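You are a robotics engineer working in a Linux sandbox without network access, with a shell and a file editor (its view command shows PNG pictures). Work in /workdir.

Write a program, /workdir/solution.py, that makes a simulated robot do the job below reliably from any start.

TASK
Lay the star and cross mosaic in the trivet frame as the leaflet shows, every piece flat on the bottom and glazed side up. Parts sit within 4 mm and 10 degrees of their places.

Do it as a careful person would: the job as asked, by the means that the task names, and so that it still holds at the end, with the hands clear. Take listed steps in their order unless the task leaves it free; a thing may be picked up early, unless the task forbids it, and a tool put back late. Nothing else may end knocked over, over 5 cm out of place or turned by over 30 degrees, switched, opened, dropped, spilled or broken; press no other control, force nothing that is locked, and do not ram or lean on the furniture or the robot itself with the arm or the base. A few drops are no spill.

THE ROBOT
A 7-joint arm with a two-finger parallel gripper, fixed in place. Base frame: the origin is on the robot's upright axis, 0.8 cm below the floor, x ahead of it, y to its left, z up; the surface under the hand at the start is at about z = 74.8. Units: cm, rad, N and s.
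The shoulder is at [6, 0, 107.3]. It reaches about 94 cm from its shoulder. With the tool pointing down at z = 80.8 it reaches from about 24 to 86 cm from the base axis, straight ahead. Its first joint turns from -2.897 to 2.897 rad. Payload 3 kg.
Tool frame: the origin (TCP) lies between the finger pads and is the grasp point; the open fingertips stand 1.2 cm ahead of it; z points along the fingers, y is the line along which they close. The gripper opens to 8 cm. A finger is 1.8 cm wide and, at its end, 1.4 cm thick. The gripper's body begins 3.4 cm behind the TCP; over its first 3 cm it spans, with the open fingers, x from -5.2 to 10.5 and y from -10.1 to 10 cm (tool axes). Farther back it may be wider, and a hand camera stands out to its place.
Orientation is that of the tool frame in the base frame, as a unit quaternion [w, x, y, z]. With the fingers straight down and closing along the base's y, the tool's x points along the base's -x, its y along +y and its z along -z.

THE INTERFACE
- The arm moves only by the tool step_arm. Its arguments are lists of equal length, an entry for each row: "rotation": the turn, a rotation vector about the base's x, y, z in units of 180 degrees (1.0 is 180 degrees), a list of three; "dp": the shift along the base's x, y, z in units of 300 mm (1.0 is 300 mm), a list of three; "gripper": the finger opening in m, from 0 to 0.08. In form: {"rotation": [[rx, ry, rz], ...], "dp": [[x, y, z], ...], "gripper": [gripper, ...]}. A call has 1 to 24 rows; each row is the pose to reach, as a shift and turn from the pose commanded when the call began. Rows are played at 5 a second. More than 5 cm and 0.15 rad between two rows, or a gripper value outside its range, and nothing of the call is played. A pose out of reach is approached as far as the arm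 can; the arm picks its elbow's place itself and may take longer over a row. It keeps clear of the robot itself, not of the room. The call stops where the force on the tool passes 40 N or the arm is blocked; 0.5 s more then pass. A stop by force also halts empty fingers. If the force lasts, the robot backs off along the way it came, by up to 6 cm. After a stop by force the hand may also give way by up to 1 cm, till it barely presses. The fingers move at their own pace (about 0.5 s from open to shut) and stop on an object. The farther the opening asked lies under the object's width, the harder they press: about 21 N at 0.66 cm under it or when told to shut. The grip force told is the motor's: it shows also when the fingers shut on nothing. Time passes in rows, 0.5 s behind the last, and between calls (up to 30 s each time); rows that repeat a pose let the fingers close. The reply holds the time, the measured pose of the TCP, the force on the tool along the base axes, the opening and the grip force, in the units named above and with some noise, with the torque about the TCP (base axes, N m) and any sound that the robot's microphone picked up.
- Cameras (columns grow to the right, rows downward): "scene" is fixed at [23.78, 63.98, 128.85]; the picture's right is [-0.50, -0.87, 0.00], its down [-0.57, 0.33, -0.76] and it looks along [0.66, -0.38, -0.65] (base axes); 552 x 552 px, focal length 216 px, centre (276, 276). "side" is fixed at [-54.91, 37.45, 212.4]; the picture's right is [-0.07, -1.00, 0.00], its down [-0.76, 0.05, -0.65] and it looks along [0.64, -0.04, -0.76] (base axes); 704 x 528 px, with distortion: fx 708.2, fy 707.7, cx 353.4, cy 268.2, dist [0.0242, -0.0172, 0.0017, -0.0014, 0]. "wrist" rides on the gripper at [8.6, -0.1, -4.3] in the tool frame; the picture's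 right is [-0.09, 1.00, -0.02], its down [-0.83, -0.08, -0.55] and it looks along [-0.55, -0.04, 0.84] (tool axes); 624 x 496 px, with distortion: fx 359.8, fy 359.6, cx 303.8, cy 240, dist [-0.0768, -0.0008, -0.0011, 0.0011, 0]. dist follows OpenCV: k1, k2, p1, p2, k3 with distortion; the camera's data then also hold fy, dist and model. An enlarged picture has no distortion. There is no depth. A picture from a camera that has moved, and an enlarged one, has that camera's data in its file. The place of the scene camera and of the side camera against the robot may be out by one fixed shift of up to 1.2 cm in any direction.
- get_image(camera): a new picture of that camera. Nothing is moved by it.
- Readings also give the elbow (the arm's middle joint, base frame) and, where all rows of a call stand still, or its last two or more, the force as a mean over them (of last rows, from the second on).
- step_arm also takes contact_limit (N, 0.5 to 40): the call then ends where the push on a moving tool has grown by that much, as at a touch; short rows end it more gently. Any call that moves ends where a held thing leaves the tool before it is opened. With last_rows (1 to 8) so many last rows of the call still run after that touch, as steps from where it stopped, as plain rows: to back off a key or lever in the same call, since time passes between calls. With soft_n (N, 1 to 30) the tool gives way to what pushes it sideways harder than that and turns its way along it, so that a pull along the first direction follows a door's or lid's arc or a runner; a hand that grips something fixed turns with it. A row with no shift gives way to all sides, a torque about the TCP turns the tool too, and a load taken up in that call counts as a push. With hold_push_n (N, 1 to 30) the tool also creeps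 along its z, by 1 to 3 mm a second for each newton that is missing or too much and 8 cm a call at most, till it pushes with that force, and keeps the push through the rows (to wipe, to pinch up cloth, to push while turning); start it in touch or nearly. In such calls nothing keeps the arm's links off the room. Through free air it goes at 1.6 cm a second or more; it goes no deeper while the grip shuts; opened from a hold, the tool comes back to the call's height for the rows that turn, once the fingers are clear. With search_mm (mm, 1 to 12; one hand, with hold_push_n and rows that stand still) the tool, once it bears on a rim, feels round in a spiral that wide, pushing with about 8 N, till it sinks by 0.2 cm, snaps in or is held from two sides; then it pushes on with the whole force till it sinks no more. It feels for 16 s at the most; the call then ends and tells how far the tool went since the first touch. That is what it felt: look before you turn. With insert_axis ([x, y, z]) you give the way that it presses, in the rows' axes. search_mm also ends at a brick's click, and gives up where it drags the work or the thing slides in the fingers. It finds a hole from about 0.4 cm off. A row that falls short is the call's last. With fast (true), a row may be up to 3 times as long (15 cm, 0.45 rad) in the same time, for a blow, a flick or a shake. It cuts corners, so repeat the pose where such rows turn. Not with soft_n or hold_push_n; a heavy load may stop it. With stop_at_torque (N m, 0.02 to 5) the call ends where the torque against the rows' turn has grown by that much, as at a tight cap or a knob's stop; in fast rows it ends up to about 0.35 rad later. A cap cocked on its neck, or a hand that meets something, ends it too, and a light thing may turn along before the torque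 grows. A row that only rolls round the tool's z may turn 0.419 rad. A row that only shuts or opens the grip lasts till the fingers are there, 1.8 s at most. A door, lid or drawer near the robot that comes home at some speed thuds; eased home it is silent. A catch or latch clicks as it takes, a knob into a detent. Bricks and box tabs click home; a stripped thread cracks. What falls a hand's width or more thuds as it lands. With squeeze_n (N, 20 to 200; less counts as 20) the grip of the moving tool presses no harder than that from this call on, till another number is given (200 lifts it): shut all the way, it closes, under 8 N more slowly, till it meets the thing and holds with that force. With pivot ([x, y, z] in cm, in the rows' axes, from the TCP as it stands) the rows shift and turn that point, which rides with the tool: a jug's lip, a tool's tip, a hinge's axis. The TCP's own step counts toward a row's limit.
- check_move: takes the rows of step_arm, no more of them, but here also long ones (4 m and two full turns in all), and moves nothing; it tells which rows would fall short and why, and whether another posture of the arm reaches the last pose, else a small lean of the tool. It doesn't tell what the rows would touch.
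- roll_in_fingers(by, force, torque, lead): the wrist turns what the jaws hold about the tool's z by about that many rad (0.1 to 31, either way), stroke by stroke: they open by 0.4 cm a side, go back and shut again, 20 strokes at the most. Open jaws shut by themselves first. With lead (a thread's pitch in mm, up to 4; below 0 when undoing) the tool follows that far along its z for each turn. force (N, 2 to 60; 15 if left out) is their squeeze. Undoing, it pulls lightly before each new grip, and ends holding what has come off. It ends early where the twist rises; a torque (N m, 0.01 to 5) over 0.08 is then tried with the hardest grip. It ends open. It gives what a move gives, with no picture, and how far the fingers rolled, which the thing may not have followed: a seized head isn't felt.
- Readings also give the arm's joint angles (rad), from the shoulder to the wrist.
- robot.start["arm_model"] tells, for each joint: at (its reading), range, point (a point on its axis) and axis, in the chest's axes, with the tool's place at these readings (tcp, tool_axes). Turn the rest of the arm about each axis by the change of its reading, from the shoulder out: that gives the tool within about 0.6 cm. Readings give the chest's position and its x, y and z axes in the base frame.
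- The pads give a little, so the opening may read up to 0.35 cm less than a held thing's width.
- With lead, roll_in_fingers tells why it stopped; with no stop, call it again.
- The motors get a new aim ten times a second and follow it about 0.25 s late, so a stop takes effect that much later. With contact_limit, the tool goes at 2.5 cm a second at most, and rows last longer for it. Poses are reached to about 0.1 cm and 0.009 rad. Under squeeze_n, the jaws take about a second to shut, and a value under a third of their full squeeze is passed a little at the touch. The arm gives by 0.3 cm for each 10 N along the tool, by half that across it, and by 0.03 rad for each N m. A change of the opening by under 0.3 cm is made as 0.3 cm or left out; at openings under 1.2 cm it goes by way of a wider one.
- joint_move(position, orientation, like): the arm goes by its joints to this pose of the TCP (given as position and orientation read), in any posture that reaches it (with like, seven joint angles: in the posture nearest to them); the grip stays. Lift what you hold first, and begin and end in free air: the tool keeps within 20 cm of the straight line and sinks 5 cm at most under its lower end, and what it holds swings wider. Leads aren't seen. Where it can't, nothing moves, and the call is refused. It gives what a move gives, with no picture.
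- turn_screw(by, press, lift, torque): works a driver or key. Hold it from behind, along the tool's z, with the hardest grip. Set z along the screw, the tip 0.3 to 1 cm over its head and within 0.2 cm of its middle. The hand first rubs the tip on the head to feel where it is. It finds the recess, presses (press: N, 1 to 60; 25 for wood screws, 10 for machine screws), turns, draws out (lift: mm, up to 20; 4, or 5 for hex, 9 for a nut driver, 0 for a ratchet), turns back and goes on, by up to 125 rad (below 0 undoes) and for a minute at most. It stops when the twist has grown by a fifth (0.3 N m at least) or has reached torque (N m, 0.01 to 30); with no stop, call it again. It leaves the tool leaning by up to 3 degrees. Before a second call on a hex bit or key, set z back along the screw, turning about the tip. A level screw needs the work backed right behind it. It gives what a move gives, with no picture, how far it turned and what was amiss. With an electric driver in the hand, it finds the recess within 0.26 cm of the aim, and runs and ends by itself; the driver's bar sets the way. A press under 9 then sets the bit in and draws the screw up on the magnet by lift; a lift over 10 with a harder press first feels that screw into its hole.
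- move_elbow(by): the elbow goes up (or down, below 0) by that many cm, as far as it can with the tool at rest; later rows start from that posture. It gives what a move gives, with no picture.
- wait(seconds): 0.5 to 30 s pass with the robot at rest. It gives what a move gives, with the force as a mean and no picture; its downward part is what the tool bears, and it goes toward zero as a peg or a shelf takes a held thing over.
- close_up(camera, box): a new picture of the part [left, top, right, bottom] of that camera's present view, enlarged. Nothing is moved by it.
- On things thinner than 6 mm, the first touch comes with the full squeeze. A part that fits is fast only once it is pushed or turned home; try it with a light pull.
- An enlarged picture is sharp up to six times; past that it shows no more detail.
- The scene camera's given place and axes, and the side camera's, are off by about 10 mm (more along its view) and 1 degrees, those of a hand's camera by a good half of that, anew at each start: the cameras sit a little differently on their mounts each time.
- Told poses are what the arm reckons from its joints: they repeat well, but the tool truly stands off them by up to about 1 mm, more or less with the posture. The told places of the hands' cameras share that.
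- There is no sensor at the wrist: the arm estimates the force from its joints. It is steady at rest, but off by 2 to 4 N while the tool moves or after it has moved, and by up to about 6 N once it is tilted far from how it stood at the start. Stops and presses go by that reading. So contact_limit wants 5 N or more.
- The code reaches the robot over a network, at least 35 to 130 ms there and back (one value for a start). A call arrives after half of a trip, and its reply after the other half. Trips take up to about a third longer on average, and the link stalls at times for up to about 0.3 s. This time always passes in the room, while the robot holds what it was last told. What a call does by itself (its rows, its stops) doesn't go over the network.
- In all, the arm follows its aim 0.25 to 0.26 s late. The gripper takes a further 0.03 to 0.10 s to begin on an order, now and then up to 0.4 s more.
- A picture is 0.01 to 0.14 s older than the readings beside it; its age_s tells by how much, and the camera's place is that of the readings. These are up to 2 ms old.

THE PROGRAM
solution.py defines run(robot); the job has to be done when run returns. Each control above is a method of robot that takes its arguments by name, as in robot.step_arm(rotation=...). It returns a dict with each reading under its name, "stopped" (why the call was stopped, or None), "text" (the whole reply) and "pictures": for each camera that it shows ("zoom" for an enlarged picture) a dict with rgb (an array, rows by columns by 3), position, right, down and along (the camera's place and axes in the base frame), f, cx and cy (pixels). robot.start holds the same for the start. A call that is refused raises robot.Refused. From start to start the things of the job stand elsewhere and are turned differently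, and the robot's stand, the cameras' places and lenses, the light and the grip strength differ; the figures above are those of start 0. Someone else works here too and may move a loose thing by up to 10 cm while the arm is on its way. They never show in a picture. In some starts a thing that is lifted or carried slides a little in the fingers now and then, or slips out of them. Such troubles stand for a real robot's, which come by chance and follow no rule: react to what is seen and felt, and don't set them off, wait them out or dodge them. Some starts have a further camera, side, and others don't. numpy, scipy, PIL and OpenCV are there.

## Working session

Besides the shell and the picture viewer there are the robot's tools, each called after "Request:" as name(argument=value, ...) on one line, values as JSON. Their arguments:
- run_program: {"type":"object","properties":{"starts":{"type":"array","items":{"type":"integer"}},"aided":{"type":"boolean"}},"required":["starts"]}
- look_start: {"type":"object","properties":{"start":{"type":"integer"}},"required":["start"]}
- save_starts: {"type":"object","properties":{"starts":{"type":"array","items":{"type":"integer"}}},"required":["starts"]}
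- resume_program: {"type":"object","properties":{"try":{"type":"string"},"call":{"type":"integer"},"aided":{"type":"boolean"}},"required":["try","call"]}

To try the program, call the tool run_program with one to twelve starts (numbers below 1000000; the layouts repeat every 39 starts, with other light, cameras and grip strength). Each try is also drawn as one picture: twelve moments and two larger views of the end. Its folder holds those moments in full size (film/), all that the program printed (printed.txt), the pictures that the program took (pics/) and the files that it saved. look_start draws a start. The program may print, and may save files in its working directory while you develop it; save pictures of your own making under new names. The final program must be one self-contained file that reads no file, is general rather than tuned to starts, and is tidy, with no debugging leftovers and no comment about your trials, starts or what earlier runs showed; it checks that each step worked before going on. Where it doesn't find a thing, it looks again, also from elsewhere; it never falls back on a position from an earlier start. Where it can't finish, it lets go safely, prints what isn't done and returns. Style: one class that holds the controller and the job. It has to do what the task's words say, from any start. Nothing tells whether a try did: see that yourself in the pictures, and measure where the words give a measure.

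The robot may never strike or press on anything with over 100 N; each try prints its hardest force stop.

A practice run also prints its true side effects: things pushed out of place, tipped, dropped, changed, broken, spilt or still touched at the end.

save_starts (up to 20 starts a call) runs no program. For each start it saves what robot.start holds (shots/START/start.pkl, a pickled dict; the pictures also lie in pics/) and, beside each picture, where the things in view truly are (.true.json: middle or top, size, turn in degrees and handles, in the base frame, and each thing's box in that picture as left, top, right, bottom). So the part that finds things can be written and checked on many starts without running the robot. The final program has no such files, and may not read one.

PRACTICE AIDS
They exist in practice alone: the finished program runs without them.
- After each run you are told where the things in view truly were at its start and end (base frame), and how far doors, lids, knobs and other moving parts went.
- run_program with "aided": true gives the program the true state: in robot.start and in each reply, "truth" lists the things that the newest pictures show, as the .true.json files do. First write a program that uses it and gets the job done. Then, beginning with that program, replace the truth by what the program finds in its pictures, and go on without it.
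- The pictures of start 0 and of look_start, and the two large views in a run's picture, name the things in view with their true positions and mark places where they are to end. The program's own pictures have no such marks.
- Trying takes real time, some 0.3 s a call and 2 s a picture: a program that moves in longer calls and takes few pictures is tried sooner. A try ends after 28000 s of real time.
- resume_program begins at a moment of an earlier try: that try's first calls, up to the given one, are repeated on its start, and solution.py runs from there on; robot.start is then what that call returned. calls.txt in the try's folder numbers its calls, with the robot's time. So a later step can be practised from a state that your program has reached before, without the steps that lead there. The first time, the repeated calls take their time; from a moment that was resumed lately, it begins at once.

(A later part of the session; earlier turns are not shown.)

```bash
cd /workdir && ls && ls dev dev/parts && cat dev/mk.sh && wc -l solution.py dev/parts/* && tail -n 120 solution.py | head -130
```

```text
__pycache__
dev
pics
runs
shots
solution.py
start0
dev:
a.png
b.png
base.py
brief.sh
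calib.pkl
edit.py
flow.sh
inject.py
insp.pkl
insp.py
kick.py
leaf.py
leaf_ref.png
lib.py
m.png
m2.png
m_scene_0.jpg
m_scene_12.jpg
m_scene_24.jpg
m_scene_36.jpg
m_side_0.jpg
m_side_12.jpg
m_side_24.jpg
m_side_36.jpg
m_wrist_0.jpg
m_wrist_12.jpg
m_wrist_24.jpg
m_wrist_36.jpg
mk.sh
mkinsp.py
mont.py
old
parts
r1.pkl
r2.pkl
res.py
rows.pkl
show.py
slides.py
slides2.py
sum.py
sum2.py
t1.py
t10.py
t11.py
t12.py
t13.py
t14.py
t15.py
t16.py
t17.py
t18.py
t19.py
t2.py
t3.py
t4.py
t5.py
t6.py
t7.py
t8.py
t9.py

dev/parts:
a_geometry.py
b_vision.py
c_things.py
d_hand.py
e_job.py
z_debug.py
#!/bin/bash
cd /workdir/dev
if [ "$1" = final ]; then cat parts/[a-y]_*.py > ../solution.py; else cat parts/[a-z]_*.py > ../solution.py; fi
python -m py_compile ../solution.py && wc -l ../solution.py
  1581 solution.py
   141 dev/parts/a_geometry.py
   208 dev/parts/b_vision.py
   175 dev/parts/c_things.py
   121 dev/parts/d_hand.py
   838 dev/parts/e_job.py
    98 dev/parts/z_debug.py
  3162 total
        """Set down what is held and lift the hand clear."""
        if self.still_held():
            self.feel_to(raised(self.stance, -CARRY - 0.5), 0.2)
            self.let_go()
        self.glide(raised(self.stance, max(self.table + 15 - self.stance[2], 0)))

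    def run(self):
        try:
            self.prepare()
            self.lay_all()
        except (RuntimeError, self.robot.Refused) as trouble:
            print(f'The job is not finished: {trouble}.')
        self.withdraw()
        undone = [slot.name for slot in self.slots if slot.lies is None or self.off_by(slot) > ALLOWED]
        if undone:
            print(f'Not in place: {", ".join(undone)}.')
        elif self.slots:
            print(f'All pieces lie flat, at most {10 * max(map(self.off_by, self.slots)):.1f} mm off their places.')


def run(robot):
    MosaicJob(robot).run()


# ======================= debugging tail
import pickle, time, traceback, functools, resource
_LOG = []; _PICS = []; _JOB = [None]
np.set_printoptions(precision=2, suppress=True, linewidth=250)
def _f(a):
    if isinstance(a, np.ndarray) and a.shape == (4, 4):
        return 'P(%.2f %.2f %.2f y%.1f t%.1f)' % (*a[:3, 3], yaw_of(a) / DEG, np.degrees(np.arccos(min(1, abs(a[2, 2]) / np.linalg.norm(a[:3, 2])))))
    if isinstance(a, np.ndarray) and a.shape == (6,) and a[2] > 50: return 'S(%.2f %.2f %.2f y%.1f l%.1f r%.1f)' % (*a[:3], *(a[3:] / DEG))
    if isinstance(a, SimpleNamespace):
        if hasattr(a, 'colours'): return 'view%d' % getattr(a, 'n', -1)
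        return '<' + ' '.join(_f(v) for k, v in vars(a).items() if k in ('name', 'pose', 'place', 'width', 'cost', 'held')) + '>'
    if isinstance(a, (list, tuple)): return '[' + ', '.join(_f(x) for x in a[:13]) + ']'
    if isinstance(a, (float, np.floating)): return '%.2f' % a
    return str(a)[:60].replace('\n', '')
def _log(*a): _LOG.append('%6.1f c%d ' % (_JOB[0].reading['time_s'], _JOB[0].robot.calls) + ' '.join(x if isinstance(x, str) else _f(x) for x in a))
def _wrap(name, after=None, args=True):
    if not hasattr(MosaicJob, name): return
    old = getattr(MosaicJob, name)
    def new(self, *a, **k):
        r = old(self, *a, **k)
        _log(name, *(a if args else ()), '->', r, *(after(self, *a) if after else ()))
        return r
    setattr(MosaicJob, name, new)
for _n in 'plan take lay put_down search touch_floor resting_place roomier_place slide review look_for view_frame note_mishap'.split(): _wrap(_n)
_wrap('find_frame', lambda s: (s.frame, s.size)); _wrap('read_leaflet', lambda s: (s.leaflet, [x.name for x in s.slots[8:12]]))
_wrap('fit_mount', lambda s, *a: (len(a[0]), s.correction, s.frame, '%.4f' % s.size), False)
_wrap('survey', lambda s: (len(s.loose), ''.join(sorted(p.name[:2] for p in s.loose)), [p.vivid for p in s.loose if p.kind == 'star'], len(s.standing)))
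_wrap('notice_tumbled', lambda s, v, k, c: ([p for p in s.loose if p.kind == k],))
_wrap('set_fingers'); _wrap('measure_held', lambda s: (s.held.grip.held, max(f[2][0] for f in _FITS[-30:]), _FITS[-30][2]) if s.held else ())
_wrap('locate_frame', lambda s, *a: (s.frame,), False)
_wrap('lower', lambda s, g, d: ('off mm', 10 * (np.array(s.reading['position']) - raised(g, d)[:3])))
_FITS = []
_insp = MosaicJob.inspect
def _i(self, slot, sights):
    r = _insp(self, slot, sights); f = max(_FITS[-8 - len(sights):], key=lambda f: f[2].mean())
    dz = np.abs(ring_of(slot.kind, offset_pose(f[0] / 10))[:, 2]).max()
    _log('inspect', slot.name, str(next(i for i, x in enumerate(_JOB[0].slots) if x is slot)), [s.view for s in sights], 'RES', 'P' if r else 'None' if slot.lies is not None or len(sights) == 1 else 'Pempty', 'dz', dz, 'FIT', *f, 'off', _JOB[0].off_by(slot) if r else 0)
    return r
MosaicJob.inspect = _i
_play = MosaicJob.play
def _p(self, st, **k):
    r = _play(self, st, **k)
    if not r: _log('!! STOP', st[-1], 'at', self.stance, str(self.reading['stopped']), self.reading['force'], str([v for x, v in self.reading.items() if 'reach' in x]))
    else: _log('   move', st[-1], 'err', 10 * (np.array(self.reading['position']) - st[-1][:3]), (stance_of(read_pose(self.reading)) - st[-1])[3:] / DEG, 'gap', self.reading['finger_gap'], 'F', self.reading['force'], 'j', self.reading['joint angles'][:3])
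    return r
MosaicJob.play = _p
_mv = make_view
def make_view(picture, correction):
    v = _mv(picture, correction); v.picture = picture; return v
_snap = MosaicJob.view_of
def _s(self, *a, **k):
    v = _snap(self, *a, **k); v.n = len(_PICS); cv2.imwrite('v%03d.png' % v.n, v.picture['rgb'][..., ::-1])
    _PICS.append(dict(picture={k: x for k, x in v.picture.items() if k != 'rgb'}, call=self.robot.calls, correction=self.correction, tool=v.tool, gap=v.gap, frame=self.frame, size=self.size, table=self.table, laid=self.laid(), t=self.reading['time_s'], truth=self.robot.truth,
                      held=(self.held.kind, self.held.grip.held) if self.held else None)); _log('   snap', v)
    return v
MosaicJob.view_of = _s
_fe = fit_edges
def fit_edges(sights, *a):
    r = _fe(sights, *a)
    who = [f.name for f in traceback.extract_stack(limit=5)]
    _FITS.append((r[0] * 10, r[1], r[2]))
    if not {'find_pieces', 'find_tumbled', 'inspect'} & set(who) and 'measure_held' not in who: _log('   fit', sights[0].kind, r[0] * 10, r[1], r[2])
    return r
class _Spy:
    def __init__(self, robot): self.r = robot; self.start = robot.start; self.Refused = robot.Refused; self.truth = None; self.calls = 0
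    def __getattr__(self, name):
        def call(**k):
            r = getattr(self.r, name)(**k); self.calls += 1
            if name in ('get_image', 'close_up'): self.truth = r.get('truth')
            if name in ('move_elbow', 'joint_move'): _log('   ' + name, r['joint angles'])
            if any('sound' in x or 'heard' in x for x in r): _log('!! SOUND', str({x: v for x, v in r.items() if 'sound' in x or 'heard' in x}))
            return r
        return call
def _things(T): return T['things'] if isinstance(T, dict) else T
def _score(job, robot):
    T = _things(robot.get_image(camera='wrist')['truth'])
    t = [t for t in T if t['name'] == 'trivet frame'][0]; s = job.size; y = t['yaw'] * DEG
    F = level_pose(*(np.array(t['centre'][:2]) + turned([0, 3.5 * s], y)), t['foot_top_z'][0], y, s); out = []
    for slot in job.slots:
        P = F @ slot.place; want = carried(P, [*{'edge': (0, 1.58), 'corner': (1.53, 1.53)}.get(slot.kind, (0, 0)), THICK / 2])
        c = [t for t in T if t['name'] == slot.kind + ' piece']
        if not c: out.append((999, 0, 0)); continue
        t = min(c, key=lambda t: np.linalg.norm(t['centre'] - want))
        out.append((10 * np.linalg.norm((t['centre'] - want)[:2]), 10 * abs(t['centre'][2] - want[2]), abs(wrapped(t['yaw'] * DEG - yaw_of(P), 2 * np.pi / SYMMETRY[slot.kind])) / DEG))
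    _log('SCORE', str(np.round(out, 1).tolist())); print('worst mm/dz/deg', np.max(out, axis=0).round(1))
def run(robot):
    job = _JOB[0] = MosaicJob(_Spy(robot)); t0 = time.process_time()
    try:
        job.run()
        if 'truth' in robot.start: _score(job, robot)
    except Exception:
        _LOG.append('!! ' + traceback.format_exc()); print(traceback.format_exc()[-400:])
    open('log.txt', 'w').write('\n'.join(_LOG) + '\n')
    state = {k: v for k, v in vars(job).items() if k not in ('robot', 'reading')}
    pickle.dump((_PICS, state), open('log.pkl', 'wb'))
    print('cpu %.0f pics %d stops %d MB %d' % (time.process_time() - t0, len(_PICS), sum('!!' in l for l in _LOG), resource.getrusage(0).ru_maxrss / 1024))
```

```bash
cd /workdir && cat dev/parts/a_geometry.py dev/parts/b_vision.py
```

```text
"""Lay the star and cross mosaic in the trivet frame as the leaflet shows.

Lengths are in cm and angles in rad. A pose is a 4 x 4 matrix in the base frame; that of a
thing also carries its size. A stance is a pose of the tool as [x, y, z, yaw, lean, roll].
"""
import functools
import itertools
from types import SimpleNamespace

import cv2
import numpy as np
from scipy import fft, ndimage
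from scipy.optimize import least_squares, minimize
from scipy.spatial import cKDTree
from scipy.spatial.transform import Rotation

DEG = np.pi / 180

# ---------------------------------------------------------------------------- the kit
# Nominal measures. The kit's true size is one common factor, which is measured.
PITCH = 6.4
THICK = 1.2
FEET, FLOOR, RIM = 0.22, 0.8, 1.6
GLAZE_BEVEL = (0.05, 0.11)      # inset and height
FOOT_BEVEL = (0.1, 0.38)
WOOD_BEVEL = (0.04, 0.04)
TIP, NOTCH, NECK, ARM, JOINT = 3.059, 2.341, 2.222, 0.837, 0.1


def turned(points, angle):
    """Plane points turned about the origin."""
    c, s = np.cos(angle), np.sin(angle)
    return np.asarray(points, float) @ np.array([[c, s], [-s, c]])


OUTLINE = {
    'star': np.array([turned([NOTCH if k % 2 else TIP, 0], k * 22.5 * DEG) for k in range(16)]),
    'cross': np.vstack([turned([(TIP, 0), (NECK, ARM), (ARM, ARM), (ARM, NECK)], k * 90 * DEG)
                        for k in range(4)]),
    'edge': np.array([(JOINT - TIP, JOINT), (TIP - JOINT, JOINT), (NECK, ARM), (ARM, ARM),
                      (ARM, NECK), (0, TIP), (-ARM, NECK), (-ARM, ARM), (-NECK, ARM)]),
    'corner': np.array([(JOINT, JOINT), (TIP - JOINT, JOINT), (NECK, ARM), (ARM, ARM),
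                        (ARM, NECK), (JOINT, TIP - JOINT)]),
    'frame': np.array([(-7.7, -7.7), (-1.7, -7.7), (-1.7, -14.7), (1.7, -14.7), (1.7, -7.7),
                       (7.7, -7.7), (7.7, 7.7), (-7.7, 7.7)]),
}
WELL = 6.5 * np.array([(-1, -1), (-1, 1), (1, 1), (1, -1)])
SYMMETRY = {'star': 8, 'cross': 4, 'edge': 1, 'corner': 1, 'frame': 1}
COUNT = {'star': 4, 'cross': 1, 'edge': 4, 'corner': 4}
MIDDLE = {'star': (0, 0), 'cross': (0, 0), 'edge': (0, 1.1), 'corner': (1.0, 1.0)}


# ---------------------------------------------------------------------------- geometry
def wrapped(angle, period=2 * np.pi):
    return (angle + period / 2) % period - period / 2


def level_pose(x, y, z, yaw, size=1.0):
    pose = np.diag([size, size, size, 1.0])
    pose[:2, :2] = size * turned(np.eye(2), yaw).T
    pose[:3, 3] = x, y, z
    return pose


def offset_pose(offset):
    """The pose for a shift and a rotation vector, six numbers in all."""
    pose = np.eye(4)
    pose[:3, :3] = Rotation.from_rotvec(offset[3:6]).as_matrix()
    pose[:3, 3] = offset[:3]
    return pose


def yaw_of(pose):
    return np.arctan2(pose[1, 0], pose[0, 0])


def carried(pose, points):
    """Points given in a pose's own axes, seen from outside."""
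    return np.asarray(points, float) @ pose[:3, :3].T + pose[:3, 3]


def at_height(points, z):
    points = np.asarray(points, float)
    return np.concatenate([points, np.broadcast_to(z, points.shape[:-1])[..., None]], axis=-1)


def along_outline(polygon, step, trim=0.0):
    """Points along a polygon, short of its corners by trim, and the normals to their right."""
    points, normals = [], []
    for a, b in zip(polygon, np.roll(polygon, -1, axis=0)):
        length = np.linalg.norm(b - a)
        way = (b - a) / length
        count = max(1, round((length - 2 * trim) / step))
        points.append(a + np.outer(trim + (np.arange(count) + 0.5) * (length - 2 * trim) / count, way))
        normals.append(np.tile([way[1], -way[0]], (count, 1)))
    return np.vstack(points), np.vstack(normals)


def depth_in(polygon, points):
    """How far each point lies inside a polygon; below zero outside."""
    contour = np.asarray(polygon, np.float32)[:, :2].copy()
    return np.array([cv2.pointPolygonTest(contour, (float(p[0]), float(p[1])), True) for p in points])


def ring_of(kind, pose, z=0.0):
    """The corners of a thing's outline, at a height over its underside."""
    return carried(pose, at_height(OUTLINE[kind], z))


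def middle_of(kind, pose):
    return carried(pose, [*MIDDLE[kind], THICK])


def apart(kind, pose, other):
    """How far the farthest corner of a thing moves between two poses."""
    return np.linalg.norm(ring_of(kind, pose, THICK) - ring_of(kind, other, THICK), axis=1).max()


def overlap(thing, other, depth=0.3):
    """Whether a thing, as (kind, pose), lies over or under another by more than some depth."""
    points, normals = along_outline(OUTLINE[thing[0]], 0.8)
    core = carried(np.linalg.inv(other[1]) @ thing[1], at_height(points - depth * normals, 0))
    return depth_in(OUTLINE[other[0]], core).max() > 0


def plane_grid(centre, half, cell):
    ticks = np.arange(-half, half, cell)
    return np.dstack(np.meshgrid(ticks + centre[0], ticks + centre[1]))


@functools.cache
def top_of(kind):
    """Points all over a thing's upper side, in its own axes."""
    cells = plane_grid((0, 0), 15, 0.75).reshape(-1, 2)
    points = np.vstack([along_outline(OUTLINE[kind], 0.3)[0], cells[depth_in(OUTLINE[kind], cells) > 0.2]])
    if kind != 'frame':
        return at_height(points, THICK)
    return np.vstack([at_height(points, np.where(depth_in(WELL, points) > 0, FLOOR, RIM)),
                      at_height(along_outline(WELL, 0.3)[0], RIM)])


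# ---------------------------------------------------------------------------- pictures
def camera_pose(picture):
    pose = np.eye(4)
    axes = np.column_stack([picture['right'], picture['down'], picture['along']])
    pose[:3, :3] = Rotation.from_matrix(axes).as_matrix()
    pose[:3, 3] = picture['position']
    return pose


def make_view(picture, correction):
    """A picture with its camera. Its colours are logarithms: brightness, warmth, greenness."""
    r, g, b = np.moveaxis(np.log(picture['rgb'].astype(np.float32) + 12), 2, 0)
    dist = picture.get('dist')
    told = camera_pose(picture)
    return SimpleNamespace(
        colours=np.dstack([(r + g + b) / 3, r - b, 1.5 * (g - (r + b) / 2)]),
        hidden=np.zeros(r.shape, np.uint8), told=told, pose=told @ correction,
        focal=np.array([picture['f'], picture.get('fy', picture['f'])]),
        centre=np.array([picture['cx'], picture['cy']]) - 0.5,
        dist=np.zeros(5) if dist is None else np.asarray(dist, float))


def to_pixels(view, seen):
    """Pixels of points given in the camera's axes."""
    depth = np.maximum(seen[..., 2], 0.05)
    x, y = seen[..., 0] / depth, seen[..., 1] / depth
    k1, k2, p1, p2, k3 = view.dist
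    r2 = np.minimum(x * x + y * y, 2.5)
    gain = 1 + r2 * (k1 + r2 * (k2 + r2 * k3)) + np.clip(2 * (p1 * y + p2 * x), -0.05, 0.05)
    return np.stack([x * gain + p2 * r2, y * gain + p1 * r2], axis=-1) * view.focal + view.centre


def project(view, points):
    return to_pixels(view, carried(np.linalg.inv(view.pose), points))


def sample(image, pixels):
    grid = np.clip(pixels, -9, 9999).astype(np.float32).reshape(len(pixels), -1, 2)
    values = cv2.remap(image, grid, None, cv2.INTER_LINEAR, borderMode=cv2.BORDER_REPLICATE)
    return values.reshape(pixels.shape[:-1] + image.shape[2:])


def in_sight(hidden, pixels):
    rows, columns = hidden.shape
    inside = np.all((pixels > 3) & (pixels < [columns - 4, rows - 4]), axis=-1)
    return inside & (sample(hidden, pixels) == 0)


def paint_solid(mask, view, bottom, top, margin):
    """Mark in mask what a prism between two polygons covers."""
    low, high = (np.clip(project(view, ring), -5000, 5000).round().astype(np.int32)
                 for ring in (bottom, top))
    walls = np.stack([low, high, np.roll(high, 1, axis=0), np.roll(low, 1, axis=0)], axis=1)
    for face in [high, *walls]:
        cv2.fillPoly(mask, [face], 255)
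        cv2.polylines(mask, [face], True, 255, 2 * margin + 1)


def from_above(view, grid, z):
    """The colours of a level grid of points, and which of them the view shows."""
    pixels = project(view, at_height(grid, z))
    return sample(cv2.GaussianBlur(view.colours, (0, 0), 0.6), pixels), in_sight(view.hidden, pixels)


def match_outline(view, kind, centre, half, shapes, cell, least):
    """Poses round a point at which the kind's top would have the edges in a view, best first.

    Each shape is a pose that sizes and tilts the thing.
    """
    half = fft.next_fast_len(int(2 * half / cell)) * cell / 2 - 1e-6
    grid = plane_grid(centre, half, cell)
    colours, shown = from_above(view, grid, centre[2])
    down, across = np.gradient(cv2.GaussianBlur(colours, (0, 0), 0.8), axis=(0, 1))
    field = ((across + 1j * down) ** 2).sum(axis=2)
    spectrum = fft.fft2((shown * field / (np.abs(field) + 0.035 ** 2)).astype(np.complex64))
    points, normals = along_outline(OUTLINE[kind], cell)
    if kind == 'frame':
        points, normals = map(np.vstack, zip((points, normals), along_outline(WELL, 2 * cell)))
    middle = points.mean(axis=0)
    period = 2 * np.pi / SYMMETRY[kind]
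    turns = int(np.ceil(period * np.linalg.norm(points - middle, axis=1).mean() / (1.6 * cell)))
    trials = [shape @ level_pose(0, 0, 0, turn * period / turns) for shape in shapes for turn in range(turns)]
    best = np.zeros(shown.shape, np.float32)
    winner = np.zeros(shown.shape, int)
    for index, trial in enumerate(trials):
        columns, rows = np.round((middle - points) @ trial[:2, :2].T / cell).astype(int).T
        facing = normals @ np.linalg.inv(trial[:2, :2]) @ [1, -1j]
        stencil = np.zeros(shown.shape, np.complex64)
        np.add.at(stencil, (rows, columns), (facing / np.abs(facing)) ** 2 / len(points))
        score = fft.ifft2(spectrum * fft.fft2(stencil)).real
        winner[score > best] = index
        np.maximum(best, score, out=best)
    peaks = np.argwhere((best == ndimage.maximum_filter(best, 5)) & (best > least))
    from_top = level_pose(*-middle, -(RIM if kind == 'frame' else THICK), 0)
    return [level_pose(*grid[peak], centre[2], 0) @ trials[winner[peak]] @ from_top
            for peak in sorted(map(tuple, peaks), key=lambda peak: -best[peak])]


def sized(sizes):
    return [level_pose(0, 0, 0, 0, size) for size in sizes]


def sight_of(view, kind, covers=(), walls=True):
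    """A thing of some kind in a view, partly covered by the pieces given as (kind, pose)."""
    hidden = view.hidden.copy()
    for cover, pose in covers:
        paint_solid(hidden, view, ring_of(cover, pose), ring_of(cover, pose, THICK), 3)
    return SimpleNamespace(view=view, kind=kind, hidden=hidden, walls=walls)


def visible_edges(kind, eye, walls):
    """The edges of a thing that show from eye, in its own axes; without walls, its top's alone.

    Gives points, the directions of the edges there, and a point of the face behind each.
    """
    if kind == 'frame':
        points, normals = along_outline(OUTLINE[kind], 0.4, 0.3)
        foot, top, (top_inset, top_drop), (foot_inset, foot_rise) = FEET, RIM, WOOD_BEVEL, WOOD_BEVEL
    else:
        points, normals = along_outline(OUTLINE[kind], 0.14, 0.15)
        foot, top, (top_inset, top_drop), (foot_inset, foot_rise) = 0, THICK, GLAZE_BEVEL, FOOT_BEVEL
    slant = ((eye[:2] - points) * normals).sum(axis=1) / max(eye[2] - top, 0.5)
    upper = np.where((-slant * top_drop > top_inset)[:, None],
                     at_height(points - top_inset * normals, top), at_height(points, top - top_drop))
    lower = np.where((slant * foot_rise > foot_inset)[:, None],
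                     at_height(points - foot_inset * normals, foot), at_height(points, foot + foot_rise))
    open_wall = (slant > 0.25) & walls
    for share in (0.5, 1.0):
        ray = points + (eye[:2] - points) * share * top / max(eye[2], top)
        open_wall &= depth_in(OUTLINE[kind], ray) < 0
    ways = at_height(turned(normals, np.pi / 2), 0)
    face = at_height(points - 0.25 * normals, top)
    if kind == 'frame':
        inner, inward = along_outline(WELL, 0.4, 0.3)
        clear = open_wall | (slant < 0.01)
        wall = at_height(points, 0.4 * top)
        parts = [(upper[clear], ways[clear], face[clear]),
                 (at_height(inner, top - top_drop), at_height(turned(inward, np.pi / 2), 0),
                  at_height(inner - 0.25 * inward, top))]
    else:
        wall = at_height(points, 0.55 * top)
        parts = [(upper, ways, np.where((slant > 0.25)[:, None], at_height(points, top - 0.4), face))]
    parts.append((lower[open_wall], ways[open_wall], wall[open_wall]))
    return [np.vstack(column) for column in zip(*parts)]


def find_edges(sight, to_camera, reach):
    """Search the picture, within reach of a thing's visible edges, for where they truly run."""
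    view, hidden = sight.view, sight.hidden
    points, ways, faces = visible_edges(sight.kind, np.linalg.inv(to_camera)[:3, 3], sight.walls)
    pixels, ahead, behind = (to_pixels(view, carried(to_camera, p))
                             for p in (points, points + 0.01 * ways, faces))
    ways = (ahead - pixels) / np.linalg.norm(ahead - pixels, axis=1, keepdims=True)
    normals = turned(ways, np.pi / 2)
    normals[((behind - pixels) * normals).sum(axis=1) > 0] *= -1
    per_cm = view.focal[0] / np.maximum(carried(to_camera, points)[:, 2], 4)
    step = np.maximum(0.5, 0.012 * per_cm)
    span = np.maximum(reach * per_cm, 1.5) / step
    ticks = np.arange(-int(span.max()) - 6, int(span.max()) + 7)
    spots = pixels[:, None, None] + step[:, None, None, None] * (
        ticks[:, None, None] * normals[:, None, None] + np.arange(-4, 5, 2)[:, None] * ways[:, None, None])
    profiles = sample(view.colours, spots).mean(axis=2)
    slope = np.linalg.norm(ndimage.gaussian_filter1d(profiles, 1.2, axis=1, order=1), axis=2)
    before, after = np.roll(slope, 1, axis=1), np.roll(slope, -1, axis=1)
    unlike = np.linalg.norm(np.roll(profiles, 5, axis=1) - sample(view.colours, behind)[:, None], axis=2)
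    merit = (slope / (slope + 0.5) / (1 + (unlike / 0.7) ** 2)
             * np.clip(1.15 - 0.5 * (ticks / span[:, None]) ** 2, 0, 1)
             * ((slope > before) & (slope >= after) & (np.abs(ticks) <= span[:, None])))
    peak = np.arange(len(points)), merit.argmax(axis=1)
    fine = 0.5 * (after - before)[peak] / np.maximum((2 * slope - before - after)[peak], 1e-6)
    shown = in_sight(hidden, pixels) & in_sight(hidden, behind)
    targets = pixels + ((ticks[peak[1]] + np.clip(fine, -1, 1)) * step)[:, None] * normals
    weights = np.clip((slope[peak] - 0.008) / 0.02, 0, 1) * (merit[peak] > 0)
    return SimpleNamespace(points=points, normals=normals, targets=targets, per_cm=per_cm, shown=shown,
                           weights=weights * shown * in_sight(hidden, targets))


def fit_edges(sights, to_cameras, spread, reaches):
    """Fit some numbers, of about the given spread round zero, to the edges in pictures.

    to_cameras(numbers) gives the thing's pose in the camera of each sight. Gives the numbers,
    and for each sight the share of its edges that could be seen and of those that agree.
    """
    spread = np.asarray(spread, float)
    numbers = np.zeros(len(spread))

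    def misses(values):
        return [((to_pixels(s.view, carried(pose, e.points)) - e.targets) * e.normals).sum(axis=1) / e.per_cm
                for s, pose, e in zip(sights, to_cameras(values * spread), edges)]

    for reach in reaches:
        edges = [find_edges(sight, pose, reach) for sight, pose in zip(sights, to_cameras(numbers * spread))]
        weights = np.concatenate([e.weights for e in edges])
        miss = np.concatenate(misses(numbers))
        slopes = np.column_stack([(np.concatenate(misses(numbers + d)) - miss) / 1e-3
                                  for d in 1e-3 * np.eye(len(spread))])
        change = np.zeros(len(spread))
        for slack in reach * np.array([1, 0.6, 0.4, 0.3, 0.25, 0.2, 0.2]):
            trust = weights / (1 + ((miss + slopes @ change) / slack) ** 2) ** 2 / 0.08 ** 2
            change = -np.linalg.solve((slopes.T * trust) @ slopes + np.eye(len(spread)),
                                      (slopes.T * trust) @ miss + numbers)
        numbers = numbers + change
    seen = [e.shown.mean() for e in edges]
    agree = [e.weights @ np.maximum(1 - (m / np.maximum(0.08, 1.4 / e.per_cm)) ** 2, 0) / max(e.shown.sum(), 1)
             for e, m in zip(edges, misses(numbers))]
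    return numbers * spread, np.array(seen), np.array(agree)
```

```bash
cd /workdir && cat dev/parts/c_things.py dev/parts/d_hand.py
```

```text
# ---------------------------------------------------------------------------- things in pictures
SLIDING = (0.5, 0.5, 0, 0, 0, 0.1)
TUMBLING = (0.5, 0.5, 0.5, 0.2, 0.2, 0.15)


def fit_pose(sights, pose, spread, reaches):
    """Fit a thing's pose, free by spread along and about its own axes. Gives pose, seen and agree."""
    to_cameras = [np.linalg.inv(sight.view.pose) @ pose for sight in sights]
    offset, seen, agree = fit_edges(sights, lambda d: [p @ offset_pose(d) for p in to_cameras], spread, reaches)
    return pose @ offset_pose(offset), seen.mean(), agree.mean()


def glaze_of(view, kind, pose):
    """A piece's colour, how uneven that is, and how it differs from what lies round it."""
    points, normals = along_outline(OUTLINE[kind], 0.2, 0.3)
    inside, outside = (sample(view.colours, project(view, carried(pose, at_height(points + side * normals, THICK))))
                       for side in (-0.33, 0.33))
    colour = np.median(inside, axis=0)
    return (colour, np.percentile(np.linalg.norm(inside - colour, axis=1), 70),
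            np.percentile(np.linalg.norm(outside - colour, axis=1), 20))


def name_by_glaze(kind, tint):
    """What a piece of this kind is, given its colour less the table's; None if it can't be one."""
    brightness, warmth, green = tint
    if kind == 'star':
        return 'yellow star' if warmth > 0.08 else 'blue star'
    fits = {'cross': warmth < -0.05 and green > 0.05,
            'edge': brightness > 0 and abs(warmth) < 0.3 and abs(green) < 0.18,
            'corner': green > 0.08 + 0.6 * abs(warmth + 0.08) - 0.02}[kind]
    return kind if fits else None


def piece_at(view, kind, pose, ground):
    """The piece that a view shows at a pose, if its colour fits; vivid tells how sure its name is."""
    tint = glaze_of(view, kind, pose)[0] - ground
    name = name_by_glaze(kind, tint)
    return name and SimpleNamespace(kind=kind, name=name, pose=pose, vivid=abs(tint[1] - 0.08), grip=None)


def find_pieces(view, kind, centre, half, size, table_colour):
    """The pieces of a kind that lie flat on the table, within half of a point on it."""
    pieces = []
    for pose in match_outline(view, kind, centre + [0, 0, THICK * size], half, sized([size]), 0.16, 0.45)[:150]:
        ground = table_colour(view, pose[:2, 3])
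        if piece_at(view, kind, pose, ground):
            pose, seen, agree = fit_pose([sight_of(view, kind)], pose, SLIDING, (0.3, 0.2, 0.15))
            _, uneven, contrast = glaze_of(view, kind, pose)
            if seen > 0.85 and agree > (0.7 if contrast > 2 * uneven + 0.08 else 0.88):
                pieces.append(piece_at(view, kind, pose, ground))
    return [piece for piece in pieces if piece]


def find_tumbled(views, kind, centre, half, size, table_colour):
    """The pieces of a kind round a point, at any height and tilt, best first. The first view is a steep one."""
    shapes = sized([size])
    shapes += [offset_pose([0, 0, 0, *turned([35 * DEG, 0], axis * DEG), 0]) @ shapes[0] for axis in (0, 45, 90, 135)]
    ground = table_colour(views[0], centre[:2])
    sights = [sight_of(view, kind, walls=False) for view in views]
    matches = [pose for pose in match_outline(views[0], kind, centre, half, shapes, 0.14, 0.4)[:200]
               if piece_at(views[0], kind, pose, ground)]
    found = []
    for match in matches[:12]:
        top = middle_of(kind, match)
        mirror = np.diag([1, 1, -1, 1])
        other_way = level_pose(*top, 0) @ mirror @ level_pose(*-top, 0) @ match @ level_pose(0, 0, 2 * THICK, 0) @ mirror
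        ray = (views[0].pose[:3, 3] - top) / (views[0].pose[2, 3] - top[2])
        fits = [fit_pose(sights, level_pose(*(rise * ray), 0) @ pose, TUMBLING, (0.45, 0.35, 0.25, 0.15))
                for rise in (-1, 0, 1) for pose in (match, other_way)[:1 + (apart(kind, match, other_way) > 0.1)]]
        pose, seen, agree = fit_pose(sights, max(fits, key=lambda fit: fit[2])[0], TUMBLING, (0.4, 0.25, 0.15, 0.1))
        if seen > 0.6 and agree > 0.72:
            found.append((agree, piece_at(views[0], kind, pose, ground)))
    return [piece for _, piece in sorted(found, key=lambda fit: -fit[0]) if piece]


# The leaflet's sheet in its own measure: 90 wide, 64 high, from the top left.
SHEET = np.array([90, 64])
SHEET_LEAN = 30 * DEG
SHEET_STARS = {(-1, 1): (74.4, 43.6), (1, 1): (80.9, 43.6), (-1, -1): (74.4, 50.1), (1, -1): (80.9, 50.1)}
SHEET_STAR_STEPS = [(85.1, 9.2), (20.2, 37.4)]


def sheet_sketch():
    """How dark and how colourful the leaflet is, whatever the colours of its stars."""
    sketch = np.zeros((640, 900, 2), np.float32)
    trivet = np.array([(70, 140), (215, 163), (183, 290), (125, 280), (113, 333), (80, 327), (92, 275), (38, 265)])
    for shift, tone in [((0, 0), (0.9, 0.7)), ((218, 0), (0.3, 0.3)), ((432, 0), (0.3, 0.3)),
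                        ((648, 0), (0.5, 0.5)), ((0, 284), (0.5, 0.5)), ((432, 252), (1.0, 0.8))]:
        cv2.fillPoly(sketch, [trivet + shift], tone)
    for left, top, right, bottom, tone in [(30, 14, 755, 54, (0.5, 0)), (236, 415, 450, 627, (0.5, 0.6)),
                                           (700, 392, 853, 545, (1.0, 0.8)), (762, 545, 795, 614, (0.9, 0.7)),
                                           (674, 352, 875, 376, (0.4, 0))]:
        cv2.rectangle(sketch, (left, top), (right, bottom), tone, -1)
    for step in range(6):
        left, top = 22 + 216 * (step % 4), 68 + 282 * (step // 4)
        cv2.rectangle(sketch, (left, top), (left + 26, top + 48), (0.9, 0), -1)
        cv2.circle(sketch, (left + 181, top + 24), 22, (0.2, 0.1) if step == 2 else (0.8, 0.8), -1)
    return cv2.resize(sketch, tuple(SHEET), interpolation=cv2.INTER_AREA)


def on_sheet(stand, z, spots):
    """Base points of spots on the leaflet. Its stand is the middle of its foot, yaw and width."""
    x, y, yaw, width = stand
    across, up = np.moveaxis((np.asarray(spots) - SHEET * [0.5, 1]) * [1, -1] * width / SHEET[0], -1, 0)
    return carried(level_pose(x, y, z, yaw), np.stack([across, up * np.sin(SHEET_LEAN), up * np.cos(SHEET_LEAN)], -1))


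def find_leaflet(view, z):
    """The stand at which a leaflet on the table at height z fits a view best, and how well."""
    colourful = np.linalg.norm(view.colours[..., 1:] - np.median(view.colours[..., 1:], axis=(0, 1)), axis=2)
    tones = np.dstack([-view.colours[..., 0], colourful]).astype(np.float32)
    sketch = sheet_sketch()
    spots = np.dstack(np.meshgrid(np.arange(SHEET[0]), np.arange(SHEET[1]))) + 0.5

    def matcher(every):
        picture = cv2.GaussianBlur(tones, (0, 0), every * view.focal[0] / 280)
        wanted = cv2.GaussianBlur(sketch, (0, 0), 0.4 * every)[2:-1:every, 2:-1:every]
        wanted = wanted - wanted.mean(axis=(0, 1))

        def mismatch(stand):
            got = sample(picture, project(view, on_sheet(stand, z, spots[2:-1:every, 2:-1:every])))
            got -= got.mean(axis=(0, 1))
            return -float((got * wanted).sum() / np.sqrt(((got ** 2 + 0.003).sum()) * (wanted ** 2).sum()))
        return mismatch

    def polished(mismatch, stand):
        simplex = stand + np.vstack([np.zeros(4), np.diag([1.5, 1.5, 0.08, 2])])
        return minimize(mismatch, stand, method='Nelder-Mead',
                        options={'initial_simplex': simplex, 'xatol': 0.02, 'fatol': 1e-4})

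    heading = np.arctan2(view.pose[1, 2], view.pose[0, 2])
    stands = [np.array([*(view.pose[:2, 3] + turned([ahead, aside], heading)), heading + (turn - 90) * DEG, 43])
              for ahead in range(18, 70, 4) for aside in range(-30, 31, 3) for turn in (-36, -12, 12, 36)]
    rough = matcher(4)
    best = min((polished(rough, stand) for stand in sorted(stands, key=rough)[:8]), key=lambda r: r.fun)
    best = polished(matcher(1), best.x)
    return best.x, -best.fun


def read_stars(view, stand, z):
    """The star that the leaflet shows in each quarter of the frame, and the order of their steps."""
    def name_at(spot):
        patch = project(view, on_sheet(stand, z, plane_grid(spot, 1.3, 0.5)))
        warmth = np.median(sample(view.colours, patch)[..., 1]) - paper
        return 'yellow star' if warmth > 0.3 else 'blue star' if warmth < -0.3 else None

    title = project(view, on_sheet(stand, z, np.linspace((3, 3), (87, 3), 80)))
    paper = np.median(sample(view.colours, title)[:, 1])
    return {quarter: name_at(spot) for quarter, spot in SHEET_STARS.items()}, [name_at(s) for s in SHEET_STAR_STEPS]


def map_table(views, grid, z, frame):
    """Which cells of a grid are bare table in some view, and which lie within the table's edges."""
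    ring = carried(frame, at_height(along_outline(OUTLINE['frame'] * 1.35, 0.5)[0], 0))
    round_frame = [sample(view.colours, pixels)[in_sight(view.hidden, pixels)]
                   for view in views for pixels in [project(view, ring)]]
    colour = np.median(np.vstack(round_frame), axis=0)
    bare = np.zeros(grid.shape[:2], bool)
    shown = bare.copy()
    for view in views:
        colours, seen = from_above(view, grid, z)
        tint = cv2.medianBlur(colours, 3) - colour
        seen &= np.linalg.norm(grid - view.pose[:2, 3], axis=2) < 1.4 * (view.pose[2, 3] - z)
        rough = ndimage.morphological_gradient(tint[..., 0], 3) > 0.16
        bare |= ndimage.binary_opening(seen & ~rough & (tint[..., 0] > -0.6)
                                       & (np.linalg.norm(tint[..., 1:], axis=2) < 0.12), np.ones((3, 3)))
        shown |= seen
    labels, _ = ndimage.label(bare)
    near_frame = bare & (np.linalg.norm(grid - frame[:2, 3], axis=2) < 16)
    bare = labels == np.bincount(labels[near_frame], minlength=1).argmax()
    top = np.zeros(bare.shape, np.uint8)
    cv2.fillConvexPoly(top, cv2.convexHull(cv2.findNonZero(bare.astype(np.uint8))), 1)
    return bare, shown & (top > 0)


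# ---------------------------------------------------------------------------- the hand
SHOULDER = np.array([6.0, 0.0, 107.3])
FLANGE, FINGERTIP = 20.7, 1.24     # behind and ahead of the TCP
FINGER_HALF_WIDTH = 0.9
FINGER_THICK = 1.45
# The rail, the box at its back, the camera, the wrist and the fingers, as boxes in the tool's axes.
HAND = np.array([[(-2.6, -10.4, -12.5), (2.6, 10.4, -3.4)], [(-5.3, -2.0, -9.0), (0.0, 2.0, -3.4)],
                 [(0.0, -2.8, -10.0), (11.6, 2.8, -3.2)], [(-7.5, -8.0, -30.0), (6.0, 8.0, -10.0)],
                 [(-1.0, -2.5, -3.4), (1.0, 2.5, FINGERTIP)]])
BODY = HAND[:3]
BODY_CORNERS = np.array([corner for box in BODY for corner in itertools.product(*box.T)])


def azimuth(point):
    return np.arctan2(point[1] - SHOULDER[1], point[0] - SHOULDER[0])


def round_shoulder(radius, angle):
    return SHOULDER[:2] + turned([radius, 0], angle)


def tool_pose(stance):
    """At yaw 0 the hand's camera is on the robot's side; a lean above 0 lowers it."""
    pose = level_pose(*stance[:3], 0)
    pose[:3, :3] = Rotation.from_euler('ZXY', [stance[3], stance[5], np.pi - stance[4]]).as_matrix()
    return pose


def stance_of(pose):
    """The stance for a tool pose, its yaw counted from the middle of the wrist's range."""
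    middle = azimuth(pose[:3, 3]) + 45 * DEG
    yaw = middle + wrapped(np.arctan2(-pose[0, 1], pose[1, 1]) - middle)
    return np.array([*pose[:3, 3], yaw, np.arctan2(-pose[2, 0], -pose[2, 2]), np.arcsin(pose[2, 1])])


def stance_with(spot, point, angles):
    """The stance with these angles that brings a spot of the tool to a point."""
    return np.r_[point - carried(tool_pose(np.r_[0, 0, 0, angles]), spot), angles]


def holding(pose, grip):
    """The stance at which a piece in this grip has the given pose."""
    return stance_of(pose @ np.linalg.inv(grip.held))


def raised(stance, by):
    return stance + [0, 0, by, 0, 0, 0]


def read_pose(reading):
    pose = np.eye(4)
    pose[:3, :3] = Rotation.from_quat(np.roll(reading['orientation'], -1)).as_matrix()
    pose[:3, 3] = reading['position']
    return pose


def strain(stance):
    """A cost for coming near the end of the arm's reach or of the wrist's range; 100 beyond."""
    pointing = tool_pose(stance)[:3, 2]
    flange = stance[:3] - FLANGE * pointing - SHOULDER
    stretch = np.hypot(flange @ pointing, np.linalg.norm(np.cross(flange, pointing)) - 8.8)
    twist = abs(stance[3] - azimuth(stance) - 45 * DEG) / DEG
    beyond = stretch > 71.2 or twist > 160 or np.linalg.norm(stance[:2]) < 30
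    return 100 * beyond + max(stretch - 69.5, 0) + max(twist - 140, 0) / 10


def room(boxes, stance, points):
    """The least distance from points to boxes that ride on the tool; below 0 inside."""
    seen = carried(np.linalg.inv(tool_pose(stance)), points)[:, None]
    beyond = np.maximum(boxes[:, 0] - seen, seen - boxes[:, 1])
    distances = np.linalg.norm(np.maximum(beyond, 0), axis=2) + np.minimum(beyond.max(axis=2), 0)
    return distances.min(initial=99)


def crowding(distance, wanted, least):
    """A cost for having less room than wanted; 100 more under the least."""
    return 100 * (distance < least) + 8 * max((wanted - distance) / (wanted - least), 0) ** 2


def finger_boxes(narrow, wide):
    """The space that the fingers sweep between two openings."""
    inner, outer = narrow / 2, wide / 2 + FINGER_THICK
    return np.array([[(-FINGER_HALF_WIDTH, low, -3.4), (FINGER_HALF_WIDTH, high, FINGERTIP)]
                     for low, high in ((inner, outer), (-outer, -inner))])


def grips_of(kind, size):
    """The ways to hold a piece by the upper part of its walls: its pose in the tool, width, cost."""
    leg = (JOINT + ARM) / 2
    # A place, the tool's yaw, a cost, and the way in which the fingers keep off the piece's other arm.
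    places = {'corner': [((ARM, leg), 0, 0, (1, 0)), ((leg, ARM), 90, 0, (0, 1)),
                         ((ARM, leg), 180, 5, (1, 0)), ((leg, ARM), 270, 5, (0, 1))],
              'edge': [((0, ARM), 90, 0, (0, 1)), ((0, ARM), 270, 3, (0, 1)),
                       ((0, (JOINT + TIP) / 2), 0, 0.5, (0, 0)), ((0, (JOINT + TIP) / 2), 180, 0.5, (0, 0))],
              'star': [((0, 0), 22.5 + 45 * k, 0, (0, 0)) for k in range(8)],
              'cross': [((0, 0), 45 + 90 * k, 0, (0, 0)) for k in range(4)]}[kind]
    outline = along_outline(OUTLINE[kind], 0.02)[0] * size
    depth = 0.78 * size if SYMMETRY[kind] > 1 else 0.55
    grips = []
    for (place, yaw, cost, way), lean in itertools.product(places, np.array([0, 10, 25, -10, -20, -28, -35]) * DEG):
        height = max(THICK * size - depth, 0.22 + FINGER_HALF_WIDTH * abs(np.sin(lean)))
        over_arm = max(lean * (turned([1, 0], yaw * DEG) @ way), 0)
        off = 0.22 + FINGER_HALF_WIDTH / np.cos(over_arm) + (THICK * size - height) * np.tan(over_arm)
        spot = np.multiply(place, size) + np.multiply(way, off)
        along, across = turned(outline - spot, -yaw * DEG).T
        tool = tool_pose(stance_with([0, 0, FINGERTIP], np.r_[spot, height], [yaw * DEG, lean, 0]))
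        grips.append(SimpleNamespace(held=np.linalg.inv(tool) @ level_pose(0, 0, 0, 0, size),
                                     width=np.ptp(across[np.abs(along) < FINGER_HALF_WIDTH]),
                                     cost=cost + 4 * abs(lean) + 25 * lean ** 2))
    return grips


def paint_fingers(view, tool, gap, length):
    """Mark in a view what the fingers hide, down to this length ahead of the TCP."""
    for side in (-1, 1):
        tip, root = (carried(tool, [(x * half, side * (gap / 2 + y * thick), z)
                                    for x, y in ((-1, 0), (1, 0), (1, 1), (-1, 1))])
                     for half, thick, z in ((FINGER_HALF_WIDTH, FINGER_THICK, length), (1.1, 3.0, -3.6)))
        paint_solid(view.hidden, view, tip, root, round(view.focal[0] / 100))
```

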